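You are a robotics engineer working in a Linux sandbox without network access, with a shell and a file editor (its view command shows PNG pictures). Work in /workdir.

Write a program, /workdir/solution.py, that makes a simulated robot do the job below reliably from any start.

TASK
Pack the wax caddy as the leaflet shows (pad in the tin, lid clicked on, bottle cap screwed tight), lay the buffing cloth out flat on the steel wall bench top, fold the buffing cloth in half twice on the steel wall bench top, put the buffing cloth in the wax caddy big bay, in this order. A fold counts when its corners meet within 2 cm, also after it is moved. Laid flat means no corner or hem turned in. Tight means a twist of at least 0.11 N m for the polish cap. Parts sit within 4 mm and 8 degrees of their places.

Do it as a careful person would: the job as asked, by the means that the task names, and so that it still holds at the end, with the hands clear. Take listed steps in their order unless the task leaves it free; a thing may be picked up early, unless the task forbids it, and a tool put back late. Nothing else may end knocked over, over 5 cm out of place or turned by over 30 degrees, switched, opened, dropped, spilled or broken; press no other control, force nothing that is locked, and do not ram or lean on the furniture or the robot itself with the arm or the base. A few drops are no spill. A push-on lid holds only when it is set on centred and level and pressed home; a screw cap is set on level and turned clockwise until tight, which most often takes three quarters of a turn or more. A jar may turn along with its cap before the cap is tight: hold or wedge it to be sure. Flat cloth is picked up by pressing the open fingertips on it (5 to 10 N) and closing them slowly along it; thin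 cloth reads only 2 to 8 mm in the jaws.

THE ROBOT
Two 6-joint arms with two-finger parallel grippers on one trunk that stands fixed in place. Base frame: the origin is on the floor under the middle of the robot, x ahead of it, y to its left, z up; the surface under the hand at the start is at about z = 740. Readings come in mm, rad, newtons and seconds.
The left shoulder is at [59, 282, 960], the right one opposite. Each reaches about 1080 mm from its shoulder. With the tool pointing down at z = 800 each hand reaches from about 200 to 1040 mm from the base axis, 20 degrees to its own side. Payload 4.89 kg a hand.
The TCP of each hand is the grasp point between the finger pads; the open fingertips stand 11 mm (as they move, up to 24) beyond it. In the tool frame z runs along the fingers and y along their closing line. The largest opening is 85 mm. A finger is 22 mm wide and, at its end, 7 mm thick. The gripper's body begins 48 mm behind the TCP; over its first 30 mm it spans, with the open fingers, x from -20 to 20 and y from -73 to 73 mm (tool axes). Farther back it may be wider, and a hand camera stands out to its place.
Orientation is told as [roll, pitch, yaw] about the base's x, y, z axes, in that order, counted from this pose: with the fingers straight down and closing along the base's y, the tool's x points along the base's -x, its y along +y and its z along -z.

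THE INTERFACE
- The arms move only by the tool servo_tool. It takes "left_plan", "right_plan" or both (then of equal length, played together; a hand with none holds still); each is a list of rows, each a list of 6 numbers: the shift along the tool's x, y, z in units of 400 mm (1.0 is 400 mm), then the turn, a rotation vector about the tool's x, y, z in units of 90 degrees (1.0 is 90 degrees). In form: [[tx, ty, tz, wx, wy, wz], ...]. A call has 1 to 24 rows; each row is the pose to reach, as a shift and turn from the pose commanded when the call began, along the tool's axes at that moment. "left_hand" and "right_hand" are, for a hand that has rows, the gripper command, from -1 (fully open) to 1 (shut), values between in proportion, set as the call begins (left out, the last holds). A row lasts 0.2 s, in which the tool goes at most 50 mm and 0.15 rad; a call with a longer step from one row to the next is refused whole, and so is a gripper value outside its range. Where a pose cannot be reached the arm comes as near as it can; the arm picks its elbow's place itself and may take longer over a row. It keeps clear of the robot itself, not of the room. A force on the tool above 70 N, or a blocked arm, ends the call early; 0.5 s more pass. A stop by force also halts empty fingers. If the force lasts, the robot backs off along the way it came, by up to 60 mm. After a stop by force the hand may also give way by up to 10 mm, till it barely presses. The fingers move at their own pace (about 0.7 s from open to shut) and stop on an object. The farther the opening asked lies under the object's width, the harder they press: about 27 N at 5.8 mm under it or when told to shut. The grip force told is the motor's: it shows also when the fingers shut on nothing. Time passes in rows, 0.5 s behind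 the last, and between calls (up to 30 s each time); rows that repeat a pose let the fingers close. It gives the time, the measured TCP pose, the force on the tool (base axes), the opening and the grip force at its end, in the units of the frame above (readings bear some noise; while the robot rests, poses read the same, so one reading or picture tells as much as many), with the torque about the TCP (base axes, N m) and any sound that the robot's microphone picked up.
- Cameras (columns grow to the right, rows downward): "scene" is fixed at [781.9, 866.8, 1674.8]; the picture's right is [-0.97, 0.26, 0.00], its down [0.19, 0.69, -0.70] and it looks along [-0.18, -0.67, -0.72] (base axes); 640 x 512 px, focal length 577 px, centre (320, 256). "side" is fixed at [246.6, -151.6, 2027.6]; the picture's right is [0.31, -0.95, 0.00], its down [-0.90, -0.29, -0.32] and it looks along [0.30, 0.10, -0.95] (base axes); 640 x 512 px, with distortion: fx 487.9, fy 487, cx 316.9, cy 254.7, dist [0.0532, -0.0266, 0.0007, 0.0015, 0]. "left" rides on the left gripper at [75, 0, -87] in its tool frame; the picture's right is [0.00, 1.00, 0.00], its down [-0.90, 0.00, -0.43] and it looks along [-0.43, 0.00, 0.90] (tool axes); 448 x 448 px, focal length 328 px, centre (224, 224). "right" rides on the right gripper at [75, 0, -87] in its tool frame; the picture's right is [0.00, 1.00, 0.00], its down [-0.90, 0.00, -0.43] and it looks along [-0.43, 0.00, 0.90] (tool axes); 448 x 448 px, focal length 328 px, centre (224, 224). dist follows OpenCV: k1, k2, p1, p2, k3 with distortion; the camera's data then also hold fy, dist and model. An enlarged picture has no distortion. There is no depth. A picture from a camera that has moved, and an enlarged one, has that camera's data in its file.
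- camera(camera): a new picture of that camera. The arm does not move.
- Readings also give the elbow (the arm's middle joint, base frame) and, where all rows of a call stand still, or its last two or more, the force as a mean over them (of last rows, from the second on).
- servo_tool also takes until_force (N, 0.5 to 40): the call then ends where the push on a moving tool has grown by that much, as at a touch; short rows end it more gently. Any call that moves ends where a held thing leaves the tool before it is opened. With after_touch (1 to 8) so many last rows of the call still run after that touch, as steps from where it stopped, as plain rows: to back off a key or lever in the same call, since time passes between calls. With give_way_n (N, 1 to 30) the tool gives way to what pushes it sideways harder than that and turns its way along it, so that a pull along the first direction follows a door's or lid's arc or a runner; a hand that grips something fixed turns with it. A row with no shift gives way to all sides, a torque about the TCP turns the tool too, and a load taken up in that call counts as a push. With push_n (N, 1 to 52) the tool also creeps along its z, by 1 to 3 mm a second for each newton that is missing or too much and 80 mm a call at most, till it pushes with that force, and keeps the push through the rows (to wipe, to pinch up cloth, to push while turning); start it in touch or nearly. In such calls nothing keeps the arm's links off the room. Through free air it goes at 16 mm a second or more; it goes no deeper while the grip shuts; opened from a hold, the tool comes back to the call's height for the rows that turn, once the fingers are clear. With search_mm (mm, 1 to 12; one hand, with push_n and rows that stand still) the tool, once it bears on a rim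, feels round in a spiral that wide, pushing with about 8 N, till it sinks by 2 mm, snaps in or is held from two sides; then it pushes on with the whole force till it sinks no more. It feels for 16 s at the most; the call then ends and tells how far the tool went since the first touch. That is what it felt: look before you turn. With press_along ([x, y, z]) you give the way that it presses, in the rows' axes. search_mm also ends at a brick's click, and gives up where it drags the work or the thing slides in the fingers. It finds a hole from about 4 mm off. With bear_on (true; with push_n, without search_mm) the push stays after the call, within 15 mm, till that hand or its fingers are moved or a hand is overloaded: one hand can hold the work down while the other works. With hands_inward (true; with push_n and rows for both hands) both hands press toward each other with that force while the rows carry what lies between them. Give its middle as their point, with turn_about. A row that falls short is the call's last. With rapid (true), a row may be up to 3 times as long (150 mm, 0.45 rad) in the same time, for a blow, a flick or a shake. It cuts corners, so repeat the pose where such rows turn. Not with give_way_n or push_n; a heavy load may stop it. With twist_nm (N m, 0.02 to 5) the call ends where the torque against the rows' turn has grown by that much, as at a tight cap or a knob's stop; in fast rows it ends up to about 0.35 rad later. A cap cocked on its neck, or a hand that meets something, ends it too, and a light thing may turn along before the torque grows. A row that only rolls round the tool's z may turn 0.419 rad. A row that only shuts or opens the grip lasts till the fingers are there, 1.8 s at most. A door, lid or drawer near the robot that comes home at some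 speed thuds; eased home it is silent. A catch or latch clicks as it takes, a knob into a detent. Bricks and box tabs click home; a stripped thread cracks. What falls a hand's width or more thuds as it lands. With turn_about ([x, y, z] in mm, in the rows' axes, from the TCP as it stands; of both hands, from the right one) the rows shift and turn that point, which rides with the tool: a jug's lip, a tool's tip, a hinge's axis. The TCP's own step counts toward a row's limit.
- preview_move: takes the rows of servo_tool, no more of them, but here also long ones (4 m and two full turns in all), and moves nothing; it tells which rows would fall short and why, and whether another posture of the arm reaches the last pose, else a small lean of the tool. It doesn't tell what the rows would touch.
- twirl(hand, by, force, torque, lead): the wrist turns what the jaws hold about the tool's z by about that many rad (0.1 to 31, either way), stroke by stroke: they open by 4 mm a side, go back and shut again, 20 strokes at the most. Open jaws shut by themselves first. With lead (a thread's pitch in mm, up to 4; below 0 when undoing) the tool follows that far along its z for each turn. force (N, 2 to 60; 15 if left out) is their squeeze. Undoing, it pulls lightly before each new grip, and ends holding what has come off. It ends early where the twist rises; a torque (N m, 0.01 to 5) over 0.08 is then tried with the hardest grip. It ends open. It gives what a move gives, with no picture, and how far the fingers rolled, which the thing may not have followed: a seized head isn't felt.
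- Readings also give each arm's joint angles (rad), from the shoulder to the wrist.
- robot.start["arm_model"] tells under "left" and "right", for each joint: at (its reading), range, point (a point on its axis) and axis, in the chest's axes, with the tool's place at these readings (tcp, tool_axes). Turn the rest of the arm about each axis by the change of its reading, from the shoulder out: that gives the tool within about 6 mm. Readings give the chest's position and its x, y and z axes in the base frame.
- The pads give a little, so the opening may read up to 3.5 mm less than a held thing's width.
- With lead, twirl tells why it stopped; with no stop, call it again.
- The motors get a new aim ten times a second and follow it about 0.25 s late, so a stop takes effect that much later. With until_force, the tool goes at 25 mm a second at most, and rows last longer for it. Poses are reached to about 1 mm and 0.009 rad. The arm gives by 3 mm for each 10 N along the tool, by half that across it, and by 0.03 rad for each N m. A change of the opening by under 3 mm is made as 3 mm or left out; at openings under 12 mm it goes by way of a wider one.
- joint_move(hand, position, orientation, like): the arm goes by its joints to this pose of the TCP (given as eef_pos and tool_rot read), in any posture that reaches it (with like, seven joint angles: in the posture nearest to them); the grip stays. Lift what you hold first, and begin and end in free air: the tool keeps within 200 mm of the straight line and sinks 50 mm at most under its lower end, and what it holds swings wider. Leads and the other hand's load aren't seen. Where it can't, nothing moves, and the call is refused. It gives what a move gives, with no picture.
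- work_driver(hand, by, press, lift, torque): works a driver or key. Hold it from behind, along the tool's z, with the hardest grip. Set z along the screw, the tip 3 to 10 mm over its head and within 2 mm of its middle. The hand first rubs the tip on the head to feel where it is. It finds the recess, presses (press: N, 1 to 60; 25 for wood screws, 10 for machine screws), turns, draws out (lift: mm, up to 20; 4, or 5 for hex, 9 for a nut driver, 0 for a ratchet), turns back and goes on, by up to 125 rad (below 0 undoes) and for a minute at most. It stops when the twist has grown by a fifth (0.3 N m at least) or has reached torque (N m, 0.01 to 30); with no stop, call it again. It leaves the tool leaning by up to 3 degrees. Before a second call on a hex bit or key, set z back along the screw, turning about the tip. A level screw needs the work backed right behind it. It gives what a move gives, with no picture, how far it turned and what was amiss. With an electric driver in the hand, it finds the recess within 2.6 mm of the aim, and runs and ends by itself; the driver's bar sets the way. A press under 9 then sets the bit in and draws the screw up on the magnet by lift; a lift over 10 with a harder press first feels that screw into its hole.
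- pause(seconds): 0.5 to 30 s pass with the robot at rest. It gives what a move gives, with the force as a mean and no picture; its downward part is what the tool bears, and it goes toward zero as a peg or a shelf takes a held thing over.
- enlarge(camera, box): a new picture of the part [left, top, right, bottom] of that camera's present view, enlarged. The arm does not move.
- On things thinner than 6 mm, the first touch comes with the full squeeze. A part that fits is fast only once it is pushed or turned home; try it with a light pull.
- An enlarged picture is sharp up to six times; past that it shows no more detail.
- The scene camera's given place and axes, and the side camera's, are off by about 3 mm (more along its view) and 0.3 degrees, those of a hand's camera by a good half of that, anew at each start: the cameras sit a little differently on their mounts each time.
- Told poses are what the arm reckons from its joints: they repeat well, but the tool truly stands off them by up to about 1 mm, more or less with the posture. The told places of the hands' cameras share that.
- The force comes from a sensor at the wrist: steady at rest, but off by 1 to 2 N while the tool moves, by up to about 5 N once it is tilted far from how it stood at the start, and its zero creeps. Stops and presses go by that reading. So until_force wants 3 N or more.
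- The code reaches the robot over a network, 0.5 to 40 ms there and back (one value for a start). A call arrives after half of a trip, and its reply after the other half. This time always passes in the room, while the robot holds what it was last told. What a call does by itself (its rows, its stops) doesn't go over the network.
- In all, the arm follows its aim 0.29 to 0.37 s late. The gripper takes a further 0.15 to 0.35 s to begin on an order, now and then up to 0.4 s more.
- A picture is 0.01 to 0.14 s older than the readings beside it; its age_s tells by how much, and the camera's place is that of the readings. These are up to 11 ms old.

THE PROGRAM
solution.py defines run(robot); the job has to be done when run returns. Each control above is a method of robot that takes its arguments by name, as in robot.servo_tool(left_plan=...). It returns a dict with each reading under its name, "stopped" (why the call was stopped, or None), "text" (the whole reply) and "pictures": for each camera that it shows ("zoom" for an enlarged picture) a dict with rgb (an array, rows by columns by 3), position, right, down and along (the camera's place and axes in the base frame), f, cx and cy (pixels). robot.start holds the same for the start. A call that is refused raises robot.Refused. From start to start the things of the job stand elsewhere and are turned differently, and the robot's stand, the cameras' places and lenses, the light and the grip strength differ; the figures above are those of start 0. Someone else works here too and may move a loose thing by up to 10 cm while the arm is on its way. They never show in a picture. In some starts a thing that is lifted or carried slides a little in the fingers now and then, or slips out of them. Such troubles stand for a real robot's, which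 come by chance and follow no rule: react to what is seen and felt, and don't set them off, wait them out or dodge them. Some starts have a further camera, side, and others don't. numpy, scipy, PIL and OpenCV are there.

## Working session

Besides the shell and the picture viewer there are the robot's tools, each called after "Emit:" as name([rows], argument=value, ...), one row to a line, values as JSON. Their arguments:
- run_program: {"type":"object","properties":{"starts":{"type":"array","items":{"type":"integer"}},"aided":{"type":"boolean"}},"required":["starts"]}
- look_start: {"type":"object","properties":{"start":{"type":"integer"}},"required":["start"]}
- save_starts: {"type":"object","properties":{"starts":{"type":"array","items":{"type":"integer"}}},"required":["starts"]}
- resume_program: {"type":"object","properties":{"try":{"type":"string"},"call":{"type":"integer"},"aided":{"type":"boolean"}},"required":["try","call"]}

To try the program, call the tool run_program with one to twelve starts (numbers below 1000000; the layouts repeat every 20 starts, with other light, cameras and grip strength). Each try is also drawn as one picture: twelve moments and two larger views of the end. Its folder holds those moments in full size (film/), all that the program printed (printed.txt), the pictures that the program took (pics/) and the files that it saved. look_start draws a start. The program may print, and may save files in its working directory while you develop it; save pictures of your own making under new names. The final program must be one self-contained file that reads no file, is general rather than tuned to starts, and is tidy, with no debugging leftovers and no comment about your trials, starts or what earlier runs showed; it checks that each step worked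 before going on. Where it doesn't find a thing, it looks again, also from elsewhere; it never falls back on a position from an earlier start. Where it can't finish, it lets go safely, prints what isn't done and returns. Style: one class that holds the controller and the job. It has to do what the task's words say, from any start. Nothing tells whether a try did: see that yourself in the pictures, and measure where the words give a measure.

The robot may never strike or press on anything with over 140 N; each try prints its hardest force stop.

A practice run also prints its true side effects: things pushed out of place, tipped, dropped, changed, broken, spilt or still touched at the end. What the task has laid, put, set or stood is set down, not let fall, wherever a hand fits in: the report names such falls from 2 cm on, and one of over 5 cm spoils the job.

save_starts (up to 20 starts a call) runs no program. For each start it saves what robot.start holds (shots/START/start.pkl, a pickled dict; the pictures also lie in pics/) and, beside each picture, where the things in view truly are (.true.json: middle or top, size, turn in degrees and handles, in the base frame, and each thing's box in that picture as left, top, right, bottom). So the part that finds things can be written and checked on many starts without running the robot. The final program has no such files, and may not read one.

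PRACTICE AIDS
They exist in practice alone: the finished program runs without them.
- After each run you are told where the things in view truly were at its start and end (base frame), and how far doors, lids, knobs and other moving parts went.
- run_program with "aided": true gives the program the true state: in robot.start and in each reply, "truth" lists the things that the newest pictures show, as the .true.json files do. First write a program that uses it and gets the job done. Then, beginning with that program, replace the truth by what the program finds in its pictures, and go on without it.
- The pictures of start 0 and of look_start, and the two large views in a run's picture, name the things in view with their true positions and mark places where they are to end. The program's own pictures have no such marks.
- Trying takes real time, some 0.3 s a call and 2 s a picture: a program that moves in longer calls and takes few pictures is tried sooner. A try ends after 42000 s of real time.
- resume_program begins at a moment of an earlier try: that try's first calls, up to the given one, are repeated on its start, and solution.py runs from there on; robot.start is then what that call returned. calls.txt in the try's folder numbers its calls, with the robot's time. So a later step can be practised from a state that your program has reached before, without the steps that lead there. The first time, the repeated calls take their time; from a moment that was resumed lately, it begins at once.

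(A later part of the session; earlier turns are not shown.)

View /workdir/m1.png

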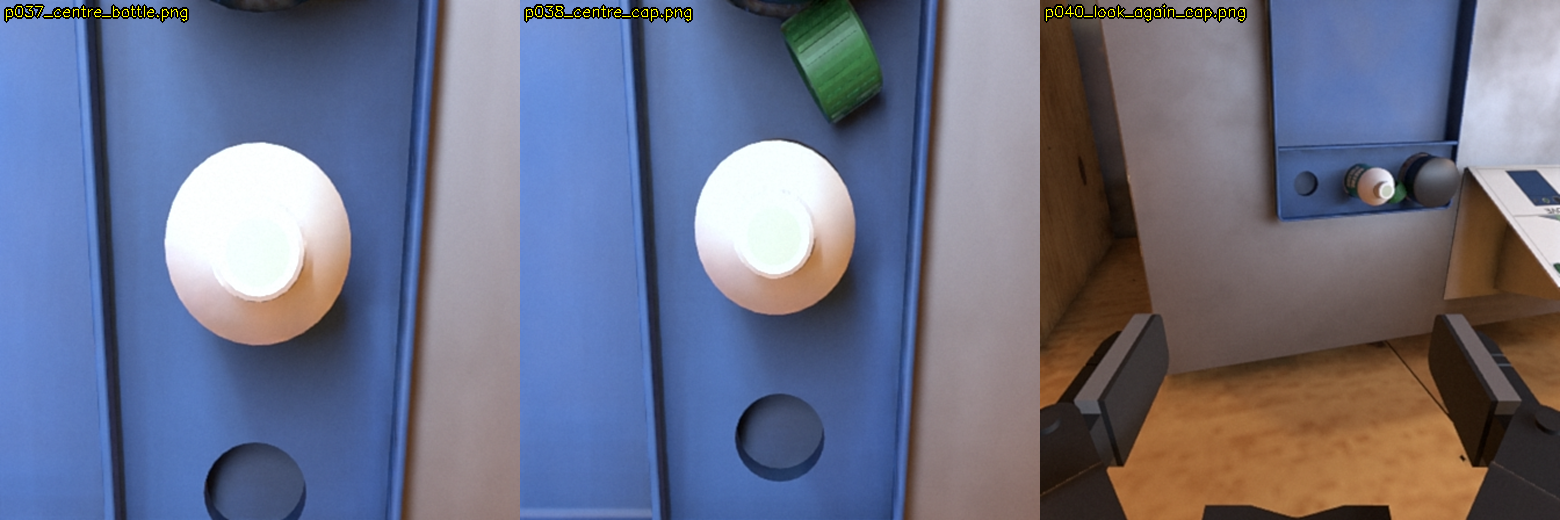

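```bash
cd /workdir && cat fl.py && python3 fl.py 051 88 89 90 91 92 93 94 95 96 97 98 99 | cut -c1-230
```

```text
"""python3 fl.py run starts: one line per flatten round"""
import re,sys,numpy as np
for k in sys.argv[2:]:
    out=[]
    for l in open(f'runs/{sys.argv[1]}_start{k}/log.txt'):
        x=l.split('] ',1)[-1].strip()
        if x.startswith('VAR'): print('==',k,x)
        elif x.startswith('VIEW'):
            if out: print(*out)
            out=[x.split(' [[')[0][5:]]
        elif x.startswith('spots'):
            v=[float(a) for a in re.findall(r'-?\d+\.?\d*',x)]
            out.append('D%d t%d'%(np.hypot(v[0]-v[3],v[1]-v[4]),np.degrees(np.arctan2(v[1]-v[4],v[0]-v[3]))-90) if len(v)>5 else '')
        elif re.match('shut|trial|lifted|taut',x): out.append(x.split(' |')[0].replace('shut','s').replace('trial','t').replace('lifted','l')+':'+'/'.join(re.findall(r' o([\d.]+ g\d+)',x)).replace(' ','')+(' STOP' if 'stopped' in x else ''))
        elif re.match('pair|HOIST|HAUL|SPREAD|FLING|EDGE|TURN|slip|GAUGE|blocked|trailed|flat|REFOLD|DONE|FAILED|UNTUCK|SMOOTH',x): out.append(x.split(' [')[0].split(' |')[0][:40].replace('pair ','| '))
    print(*out)
== 88 VAR 7.5 3 BAF
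p45 0.302 0.31 804.0 0.7T3 4.4 6.3T1 10.6 11.6 | 65.0 -1 HOIST  s:2.4g29 t:2.4g29 t:2.4g28 trailed
p50 0.327 0.34 787.0 0.8T3 4.3 4.6T0 7.6T1 9.7 | 6.3 -1 SPREAD D220 t-43 s:2.4g28/5.2g4 t:2.4g28/2.4g29 t:2.4g29/2.4g29 l:2.4g29/2.4g29 taut 313:2.4g28/2.4g29 STOP FLING
p55 0.685 0.69 764.0 0.4T3 0.7T2 1.4T1 5.6 5.9 | 1.2 1 SPREAD D233 t-57 s:2.8g7/3.6g2 t:2.8g7/2.4g28 t:2.8g7/2.4g29 l:2.8g6/2.4g29 taut 213:2.8g7/2.4g28 STOP FLING
p60 0.869 0.87 768.0 0.6T2 0.7T1 0.9T3 1.2T0 9.5 HAUL
p65 1.001 1.0 747.0 0.4T0 0.6T2 0.7T1 0.7T3 flat? side 289 dent 2 GAUGE p70 size D273 t-90 s:2.8g12/2.8g6 t:2.8g12/2.8g6 GAUGE p81 size  s:1.6g28 t:1.6g29 GAUGE p83 size  s:2.0g28 t:2.0g28 GAUGE p85 size  s:5.6g21 t:4.4g17 GAUGE p
== 89 VAR 5.0 3 FGB
p44 0.299 0.3 804.0 0.2T3 5.5 5.7 7.8 8.4 | 22.2 -1 HOIST  s:2.6g7 t:2.6g6 t:2.6g7 trailed
p49 0.359 0.37 792.0 0.8T1 1.2T3 3.7 5.2 6.7 | 3.3 1 SPREAD D249 t-48 s:2.3g27/2.3g28 t:2.3g27/2.3g28 t:2.3g27/2.3g28 l:2.3g27/2.3g27 taut 359:2.3g27/2.3g27 STOP FLING
p54 0.629 0.64 762.0 0.1T3 0.8T0 1.2T1 | 1.0 -1 SPREAD D230 t37 s:2.3g28/2.3g28 t:2.3g27/2.3g27 t:2.3g28/2.3g27 l:2.3g27/2.3g27 taut 213:2.3g28/2.3g27 STOP FLING
p59 0.829 0.83 773.0 0.2T2 0.6T3 1.1T0 1.3T1 12.0 HAUL
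p64 0.992 0.99 748.0 0.3T2 0.8T3 1.5T1 1.5T0 flat? side 291 dent 2 GAUGE p69 size D271 t-86 s:2.6g7/2.6g6 t:2.6g8/2.6g5 GAUGE p80 size  s:4.0g27 t:4.0g27 GAUGE p82 size  s:0.0g22 t:0.0g22 GAUGE p84 size  s:2.3g7 t:2.3g6 GAUGE p87 
== 90 VAR 7.5 6 BFA
p50 0.307 0.31 802.0 0.3T3 6.2 6.5 8.5T1 11.0 | 25.2 1 HOIST  s:2.4g19 t:2.4g20 t:2.4g19 trailed
p55 0.362 0.37 791.0 0.7T1 1.8T3 4.8 5.4 7.8 | 6.0 1 SPREAD D220 t-51 s:2.8g4/2.4g25 t:2.8g5/2.4g24 t:2.8g4/2.4g25 l:2.8g4/2.4g24 taut 342:3.2g4/2.4g25 STOP FLING
p60 0.682 0.68 761.0 0.7T3 0.9T1 2.7T0 4.3 5.0 | 3.6 -1 SPREAD D225 t39 s:2.4g24/2.4g24 t:2.4g24/2.4g24 t:2.4g24/2.4g24 l:2.4g25/2.4g24 taut 212:2.4g24/2.4g24 STOP FLING
p65 0.881 0.88 763.0 0.1T2 1.7T1 2.0T0 2.1T3 9.1 HAUL
p70 0.991 0.99 749.0 0.8T2 1.2T3 1.6T1 2.3T0 flat? side 285 dent 1 GAUGE p75 size D272 t-86 s:2.4g24/2.4g21 t:2.4g24/2.4g21 GAUGE p86 size  s:4.0g6 t:3.2g5 GAUGE p88 size  s:7.2g21 t:6.0g19 GAUGE p90 size  s:6.8g14 t:6.4g13 GAUGE 
== 91 VAR 5.0 6 FBG
p41 0.294 0.3 794.0 0.3T3 1.1 5.2T1 8.5 9.4 | 3.8 -1 SPREAD D157 t-17 s:2.4g20/2.0g21 t:2.4g20/2.0g21 t:2.4g20/2.0g20 l:2.4g20/2.0g20 taut 120:2.4g20/2.0g20 STOP FLING
p46 0.457 0.47 778.0 0.4T0 4.3T2 6.7 8.8 9.4 | 9.5 -1 SPREAD D229 t47 s:2.8g8/6.4g10 t:2.8g8/3.6g20
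p51 0.425 0.43 777.0 0.4T0 4.9T2 5.8T3 6.0 6.3 | 9.7 1 SPREAD D228 t55 s:1.6g6/4.8g4 t:1.2g7/4.4g4
p56 0.401 0.41 779.0 1.3T0 4.6 4.6 4.6T2 5.6T3 | 10.6 1 SPREAD D197 t47 s:2.4g8/10.0g18 t:2.4g9/3.6g20
p61 0.386 0.4 779.0 0.9T0 4.8 5.8T3 6.0T2 6.2 | 16.5 -1 HOIST  s:2.8g5 t:2.8g4 t:2.8g4 trailed
p66 0.259 0.27 808.0 1.3T1 2.8T0 3.4 3.8T2 9.1 | 8.7 -1 SPREAD D208 t-47 s:2.8g6/3.2g4 t:2.0g4/2.8g3 t:2.0g4/2.8g4 l:2.0g3/2.8g4 taut 254:2.0g4/2.8g3 STOP FLING
p71 0.228 0.24 786.0 4.4T0 4.4 4.6 4.7 5.9 | 11.9 1 SPREAD D164 t2 s:3.6g7/2.0g21 t:3.2g5/2.0g21 t:3.2g5/2.0g20 l:3.2g5/2.0g20 taut 244:2.4g20/2.0g20 STOP FLING
p76 0.351 0.37 784.0 1.2T3 2.8T0 2.8 3.0 3.0 | 5.0 -1 SPREAD D167 t23 s:3.2g21/4.0g4 t:3.2g20/1.2g20
p81 0.350 0.36 783.0 1.5T3 1.9T0 2.6 2.7 4.3 | 8.4 -1 SPREAD D176 t11 s:2.0g20/2.0g20 t:2.0g21/2.0g21 t:2.0g20/2.0g20 l:2.0g20/2.0g21 taut 186:2.0g20/2.0g20 STOP FLING
p86 0.350 0.37 783.0 4.2 4.9 5.1T0 5.2 6.7 | 12.3 1 SPREAD D183 t-42 s:3.6g5/2.4g21 t:2.8g3/2.4g20 t:2.8g3/2.4g20 l:2.8g4/2.4g20 taut 214:2.4g10/2.4g20 STOP FLING
p91 0.852 0.85 766.0 1.1T0 1.2T3 5.8 6.5T1 7.2 HAUL
p96 0.928 0.93 762.0 1.2T3 1.6T0 5.1 7.1T1 flat? side 272 dent 5 | 4.9 -1 SPREAD D220 t-265 s:4.4g2/2.8g6 t:2.4g20/2.8g5 t:2.4g20/2.8g5 l:2.4g20/2.8g5 taut 213:2.4g21/2.8g5 STOP EDGE
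p101 0.938 0.94 760.0 1.5T0 3.4T2 3.5 4.2 5.9T1 flat? side 267 dent 2 HAUL FAILED Unfinished('the cloth could not b
== 92 VAR 7.5 3 ABF
p56 0.303 0.3 788.0 4.0T3 4.3 4.8 5.2 7.0 | 29.6 1 HOIST  s:2.4g9 t:2.4g8 t:2.4g8 trailed
p61 0.266 0.26 788.0 2.9 4.6 5.7 8.2T3 9.4 | 18.1 -1 HOIST  s:3.9g11 t:3.9g10
p66 0.270 0.27 788.0 3.4 3.7 3.9 8.0 8.1T3 | 15.3 -1 HOIST  s:2.1g29 t:2.1g29 t:2.1g29 trailed
p71 0.236 0.24 812.0 1.2 3.0 3.9 4.0 5.5 | 16.9 -1 HOIST  s:3.3g5 t:3.3g4 t:3.3g4 trailed
p76 0.263 0.27 794.0 3.7 4.4 5.3 8.4 9.7 | 18.4 -1 HOIST  s:2.1g30 t:2.1g29 t:2.1g29 trailed
p81 0.282 0.29 801.0 2.5 3.7 4.9 5.6 6.9 | 11.1 -1 SPREAD D206 t60 s:9.6g29/1.5g29 t:2.7g29/1.5g29 t:2.7g29/1.5g29 l:2.7g29/1.5g29 taut 210:3.3g29/1.5g29 STOP FLING
p86 0.319 0.31 782.0 2.5 4.9T0 5.1 5.6T1 8.8 | 9.4 -1 SPREAD D214 t6 s:3.9g29/1.2g29 t:3.9g29/1.2g29
p91 0.298 0.31 782.0 4.0T1 4.3T0 4.5 5.2 7.0 | 9.4 1 SPREAD D188 t25 s:2.1g29/2.4g26 t:2.1g30/2.4g25 t:2.1g29/2.4g26 l:2.1g30/2.4g25 taut 198:2.1g30/2.4g26 STOP FLING
p96 0.672 0.67 770.0 0.5T0 2.8T1 3.1 5.1 7.1 | 3.7 1 SPREAD D221 t2 s:2.4g10/2.7g4 t:2.4g11/2.7g4 t:2.4g11/2.7g5 l:2.4g11/2.7g4 taut 213:2.4g10/2.7g4 STOP FLING
p101 0.857 0.85 759.0 1.2T0 1.5T1 2.9 5.5 6.1 HAUL
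p106 0.924 0.92 755.0 0.6 1.5T0 2.0T1 4.4 6.0 flat? side 252 dent 3 | 3.7 1 SPREAD D228 t-5 s:2.7g6/2.7g6 t:2.7g5/2.7g5 t:2.7g6/2.7g5 l:2.7g6/2.7g5 taut 213:2.7g6/2.7g6 STOP FLING
p111 0.866 0.86 758.0 0.9T0 1.2 1.5T1 4.8 5.0 HAUL
p116 0.937 0.93 755.0 0.9 1.3T0 1.6T1 4.8 6.0 flat? side 251 dent 2 | 3.0 1 SPREAD D231 t-4 s:2.4g29/2.4g30 t:2.4g30/2.4g30 t:2.4g29/2.4g29 l:2.4g30/2.4g30 taut 213:2.4g29/2.4g29 STOP FLING FAILED Unfinished('the cloth could not b
== 93 VAR 5.0 3 GFB
 s:2.9g18 t:2.9g18  s:2.5g44 t:1.4g44 FAILED PACK Unfinished('the cap could no
p174 0.422 0.43 781.0 0.7T3 2.3 4.1 5.4 6.4 | 71.3 1 HOIST  s:2.5g43 t:2.5g43 t:2.5g43 trailed
p179 0.392 0.4 796.0 1.3T1 2.0T3 2.8 6.4T0 7.0 | 5.8 1 SPREAD D203 t-37 s:3.6g43/2.5g44 t:3.2g43/2.5g43 t:3.2g43/2.5g43 l:3.2g44/2.5g43 taut 274:3.2g44/2.5g43 STOP FLING
p184 0.680 0.69 759.0 0.6T3 0.9T1 0.9T0 4.3 | 1.6 -1 SPREAD D231 t36 s:2.9g8/2.5g43 t:2.5g8/2.5g43 t:2.5g8/2.5g43 l:2.5g8/2.5g43 taut 213:2.9g8/2.5g43 STOP FLING
p189 0.886 0.89 766.0 0.7T2 1.1T0 1.5T1 1.7T3 8.9 HAUL
p194 0.983 0.99 748.0 0.3T2 0.7T0 1.0T1 1.4T3 flat? side 288 dent 3 GAUGE p199 size D268 t-84 s:2.9g7/2.9g10 t:2.9g6/2.9g9 GAUGE p210 size  s:0.0g27 slip stop t:0.0g27 GAUGE p212 size  s:4.0g43 t:4.0g42 GAUGE p214 size  s:2.5g17 t
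== 94 VAR 7.5 6 BAF
p42 0.304 0.32 805.0 0.5T3 5.6 5.6 7.0 8.1T1 | 13.5 1 HOIST  s:2.8g9 t:2.8g10 t:2.8g10 trailed
p47 0.321 0.33 793.0 0.8T3 5.1T1 7.0 9.1 9.8 | 6.5 -1 SPREAD D179 t-35 s:2.8g5/2.8g4 t:2.8g5/2.8g3 t:2.8g4/2.8g4 l:2.8g4/2.8g5 taut 276:2.8g4/2.8g4 STOP FLING
p52 0.793 0.8 762.0 0.6T2 0.6T1 0.8T3 5.8 8.8 | 1.2 1 SPREAD D235 t26 s:2.5g40/2.5g17 t:2.5g40/2.5g17 t:2.5g40/2.5g17 l:2.5g40/2.5g16 taut 213:2.5g40/2.5g17 STOP FLING
p57 0.944 0.95 756.0 1.0T1 1.2T3 1.9T2 3.0T0 flat? side 280 dent 5 HAUL
p62 0.984 0.99 749.0 0.7T3 1.1T1 1.5T2 1.6T0 flat? side 288 dent 2 GAUGE p67 size D269 t-93 s:2.5g40/2.5g40 t:2.5g40/2.5g40 GAUGE p78 size  s:3.5g40 t:2.8g40 GAUGE p80 size  s:2.5g38 t:2.5g38 GAUGE p82 size  s:4.0g9 t:4.0g9 GAUGE 
== 95 VAR 5.0 6 FGB
p41 0.342 0.34 794.0 0.4T3 5.9 6.6T1 6.7 7.3 | 34.9 1 HOIST  s:2.4g21 t:2.4g21 t:2.4g21 trailed
p46 0.308 0.31 790.0 1.4T3 4.8 7.9 | 7.4 -1 SPREAD D187 t-31 s:2.4g21/1.5g21 t:2.0g22/1.5g21 t:2.0g21/1.5g22 l:2.0g21/1.5g22 taut 249:2.0g21/1.5g22 STOP FLING
p51 0.479 0.47 780.0 0.3T2 1.1T3 2.3 4.5 7.7 | 5.9 -1 SPREAD D208 t3 s:3.6g4/4.3g5 t:3.2g3/4.1g5
p56 0.476 0.47 779.0 0.3T2 2.4 3.8 6.4 6.8T3 | 5.5 -1 SPREAD D196 t48 s:5.2g2/4.8g4 t:2.4g22/4.3g4
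p61 0.448 0.45 778.0 0.7T2 2.8 3.8 5.8 6.9 | 11.8 -1 SPREAD D195 t48 s:3.6g3/4.1g21 t:2.4g21/3.6g21
p66 0.440 0.44 781.0 0.8T2 2.8 3.2 5.3 6.3 | 9.1 1 SPREAD D192 t-22 s:6.4g17/2.4g21 t:5.2g15/2.4g21 t:5.2g14/2.4g22 l:4.8g13/2.4g22 taut 222:4.8g14/2.4g21 STOP FLING
p71 0.380 0.38 784.0 1.2T1 1.8 2.1T0 5.7T3 5.9 | 4.3 -1 SPREAD D211 t10 s:3.2g7/2.4g7 t:3.2g7/2.4g6 t:3.2g7/2.4g7 l:2.8g7/2.4g7 taut 357:3.2g7/2.8g7 STOP FLING
p76 0.401 0.4 768.0 0.4T2 4.7 4.9T3 5.7 9.0T1 | 7.6 1 SPREAD D176 t-36 s:4.8g2/2.8g6 t:2.4g22/2.8g7 t:2.4g21/2.8g7 l:2.4g21/2.8g6 taut 212:2.4g21/2.8g6 STOP FLING
p81 0.782 0.78 770.0 0.7T2 1.1T0 1.2T1 3.9T3 5.1 HAUL
p86 0.975 0.96 753.0 1.1T0 1.1T2 1.2T1 4.1T3 flat? side 281 dent 2
p91 0.953 0.94 751.0 1.0T1 1.0T0 1.0T2 2.8T3 flat? side 286 dent 2
p96 0.938 0.93 751.0 0.7T1 1.0T2 1.0T0 2.5T3 flat? side 285 dent 4 HAUL
p101 0.939 0.93 751.0 0.9T1 0.9T2 1.1T0 2.7T3 flat? side 284 dent 5 | 2.1 -1 SPREAD D226 t10 s:2.8g8/2.8g8 t:2.8g7/2.8g8 t:2.8g7/2.8g8 l:2.8g7/2.8g8 taut 213:2.8g7/2.8g8 STOP EDGE FAILED Unfinished('the cloth could not b
== 96 VAR 7.5 3 BFA
p41 0.302 0.31 802.0 1.0T3 4.6T0 6.0 7.0T1 7.8 | 58.1 -1 HOIST  s:2.8g6 t:2.8g6 t:2.8g6 trailed
p46 0.303 0.32 790.0 0.5T3 0.7T1 4.3 5.0 | 5.9 -1 SPREAD D260 t-43 s:2.8g20/3.6g8 t:2.8g21/3.6g8
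p51 0.287 0.3 790.0 0.5T1 1.2T3 4.8 5.1 5.2 | 5.7 1 SPREAD D216 t-43 s:3.6g5/3.2g20 t:3.6g5/3.2g21
p56 0.281 0.29 792.0 0.6T3 1.3T1 4.1 4.5 5.9T0 | 9.4 -1 SPREAD D225 t-45 s:2.8g9/8.0g19 t:2.8g8/3.2g9 t:2.8g8/3.2g9 l:2.8g8/3.2g9 taut 326:2.8g9/2.8g21 STOP FLING
p61 0.395 0.41 785.0 1.4 1.5T1 1.9T2 3.7 4.9 | 3.8 1 SPREAD D185 t-30 s:4.0g6/2.8g6 t:3.2g5/2.4g6 t:3.2g5/2.4g6 l:3.2g5/2.4g6 taut 186:3.2g4/2.8g6 STOP FLING
p66 0.746 0.76 768.0 0.4T2 1.4T1 3.8 5.2 5.3 | 2.2 -1 SPREAD D226 t-78 s:3.6g6/2.8g5 t:2.8g3/2.8g5 t:2.8g4/2.8g5 l:2.8g3/2.8g5 taut 214:2.8g4/2.8g5 STOP FLING
p71 0.870 0.88 757.0 0.5T0 1.3T1 1.8T2 5.5 7.2 HAUL
p76 0.891 0.9 756.0 0.3T0 1.2T1 1.7T2 1.8 HAUL
p81 0.942 0.95 754.0 0.4T0 1.3T2 1.6T1 3.2 flat? side 263 dent 3 | 2.8 -1 SPREAD D231 t-269 s:2.8g6/4.0g4 t:2.4g5/3.2g2 t:2.4g5/3.2g2 l:2.0g4/2.8g2 taut 215:2.4g5/3.2g2 STOP EDGE
p86 0.952 0.96 755.0 1.0T2 1.3T0 1.5T1 4.5 flat? side 273 dent 1
p91 0.919 0.92 755.0 1.1T0 1.2T2 1.4T1 3.5 flat? side 270 dent 3 HAUL
p96 0.940 0.95 755.0 0.6T2 0.9T0 1.1T1 3.6 flat? side 275 dent 1 HAUL
p101 0.946 0.97 755.0 0.8T2 0.8T0 1.6T1 3.5 flat? side 276 dent 2 | 3.2 -1 SPREAD D233 t-88 s:2.4g20/2.4g20 t:2.4g21/2.4g20 t:2.4g19/2.4g21 l:2.4g21/2.4g20 taut 213:2.4g20/2.4g20 STOP EDGE FAILED Unfinished('the cloth could not b
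== 97 VAR 5.0 3 FBG
p41 0.305 0.31 801.0 0.1T3 5.8 6.2T1 11.0 | 25.3 1 HOIST  s:2.9g11 t:2.9g11 t:2.9g12 trailed
p46 0.316 0.32 792.0 0.9T3 1.1T1 3.9 | 3.6 -1 SPREAD D240 t-48 s:2.9g9/2.6g42 t:2.9g10/2.6g43 t:2.9g10/2.6g42 l:2.9g10/2.6g42 taut 364:2.9g10/2.6g42 STOP FLING
p51 0.716 0.7 775.0 0.4T3 0.5T2 1.7T1 12.6 | 1.1 1 SPREAD D231 t-38 s:2.6g40/2.9g11 t:2.6g40/2.9g12 t:2.6g40/2.9g12 l:2.6g40/2.9g12 taut 213:2.6g40/2.9g12 STOP FLING
p56 0.907 0.91 761.0 1.4T3 1.4T1 1.6T2 2.0T0 flat? side 247 dent 21 HAUL
p61 0.998 0.99 748.0 0.8T0 0.9T3 1.4T1 1.6T2 flat? side 290 dent 1 GAUGE p66 size D273 t-95 s:2.6g43/2.6g42 t:2.6g43/2.6g42 GAUGE p77 size  s:5.1g6 t:5.1g5 GAUGE p79 size  s:3.5g41 t:3.2g43 GAUGE p81 size  s:6.4g5 t:1.9g43 GAUGE p
== 98 VAR 7.5 6 ABF
p41 0.302 0.31 794.0 4.9 5.9T3 6.4 7.5T1 8.6 | 23.1 1 HOIST  s:2.4g22 t:2.4g22 t:2.4g22 trailed
p46 0.228 0.24 809.0 0.7T3 2.6 5.1 5.2 6.0 | 9.8 -1 SPREAD D147 t-28 s:4.4g3/3.2g6 t:2.0g33/3.2g6 t:2.0g33/3.2g6 l:2.0g33/3.2g6 taut 223:2.0g33/3.2g6 STOP FLING
p51 0.359 0.37 778.0 0.6T2 2.8T3 3.5 4.3 5.0 | 6.4 1 SPREAD D219 t-45 s:2.4g32/2.8g13 t:2.4g32/2.8g12 t:2.4g33/2.8g12 l:2.4g32/2.8g12 taut 338:2.4g33/2.8g11 STOP FLING
p56 0.328 0.35 771.0 2.2T3 3.7 3.8 4.2T2 4.4 | 8.8 -1 SPREAD D163 t-25 s:2.4g14/3.2g4 t:2.4g14/1.6g32 t:2.4g14/1.6g33 l:2.4g14/1.6g32 taut 213:2.4g14/1.6g32 STOP EDGE
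p61 0.919 0.93 757.0 0.7T1 1.7T3 3.0T2 4.2T0 flat? side 275 dent 4 HAUL
p66 0.955 0.97 755.0 0.7T1 1.6T3 2.8T2 3.3T0 flat? side 278 dent 6 HAUL
p71 0.972 0.98 755.0 0.7T1 1.6T2 2.3T3 4.1T0 flat? side 286 dent 2
p76 0.902 0.9 754.0 0.8T1 1.8T2 1.9T3 4.2T0 flat? side 277 dent 9 | 3.5 -1 SPREAD D233 t-90 s:2.8g5/1.6g33 t:2.8g5/1.6g32 t:2.8g5/1.6g32 l:2.8g5/1.6g32 taut 213:2.8g5/2.0g32 STOP EDGE
p81 0.942 0.95 754.0 1.4T3 2.2T1 3.5T2 4.2T0 flat? side 280 dent 4 HAUL
p86 0.965 0.98 753.0 0.5T3 1.1T1 2.4T2 3.0T0 flat? side 280 dent 3 GAUGE p91 size D266 t-88 s:2.4g33/2.4g33 t:2.4g33/2.4g33 GAUGE p102 size  s:2.0g32 t:2.0g32 GAUGE p104 size  s:2.8g6 t:2.0g3 GAUGE p106 size  s:4.0g12 t:4.0g11 GAU
== 99 VAR 5.0 6 GFB
p41 0.311 0.31 807.0 0.9T3 6.1 6.6 7.5T1 9.0 | 31.7 -1 HOIST  s:2.3g16 t:2.3g16 t:2.3g16 trailed
p46 0.321 0.33 789.0 1.0T1 1.2T3 4.1 5.0 8.4 | 3.5 -1 SPREAD D250 t-46 s:2.3g42/2.3g42 t:2.3g43/2.3g42 t:2.3g42/2.3g43 l:2.3g42/2.3g42 taut 352:2.3g43/2.3g43 STOP FLING
p51 0.672 0.66 767.0 0.8T2 0.9T3 1.7T1 7.6 | 1.7 1 SPREAD D236 t-42 s:2.3g42/2.9g5 t:2.3g42/2.9g5 t:2.3g42/2.9g5 l:2.3g42/2.9g5 taut 212:2.3g43/2.9g4 STOP FLING
p56 0.952 0.94 756.0 1.3T3 1.4T1 1.7T0 3.7T2 flat? side 280 dent 3
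p61 0.939 0.93 753.0 1.0T3 1.5T1 1.6T0 2.4T2 flat? side 282 dent 10 HAUL
p66 0.980 0.96 749.0 1.4T3 1.7T0 2.3T1 3.2T2 flat? side 288 dent 5
p71 0.954 0.94 749.0 0.9T3 1.3T0 1.6T1 2.7T2 flat? side 285 dent 8 HAUL
p76 0.987 0.98 747.0 1.0T3 1.5T0 1.5T1 2.5T2 flat? side 294 dent 5 GAUGE p81 size D268 t-86 s:2.3g43/2.3g18 t:2.3g42/2.3g17 slip stop GAUGE p92 size  s:2.1g38 t:2.1g38 GAUGE p94 size  s:2.9g16 t:2.9g16 GAUGE p96 size  s:1.6g43 t:1
```

```bash
cd /workdir; ls runs | sed 's/_start.*//' | uniq -c | tail -25 | tr '\n' ' '
```

```text
      1 028       1 029       1 030       1 031       1 032       1 033       1 034       1 035       1 036       1 037       1 038       1 039       1 040       1 041       1 042       1 043      12 044       1 045      12 046       1 047       1 048       1 049       1 050      12 051       1 052 
```

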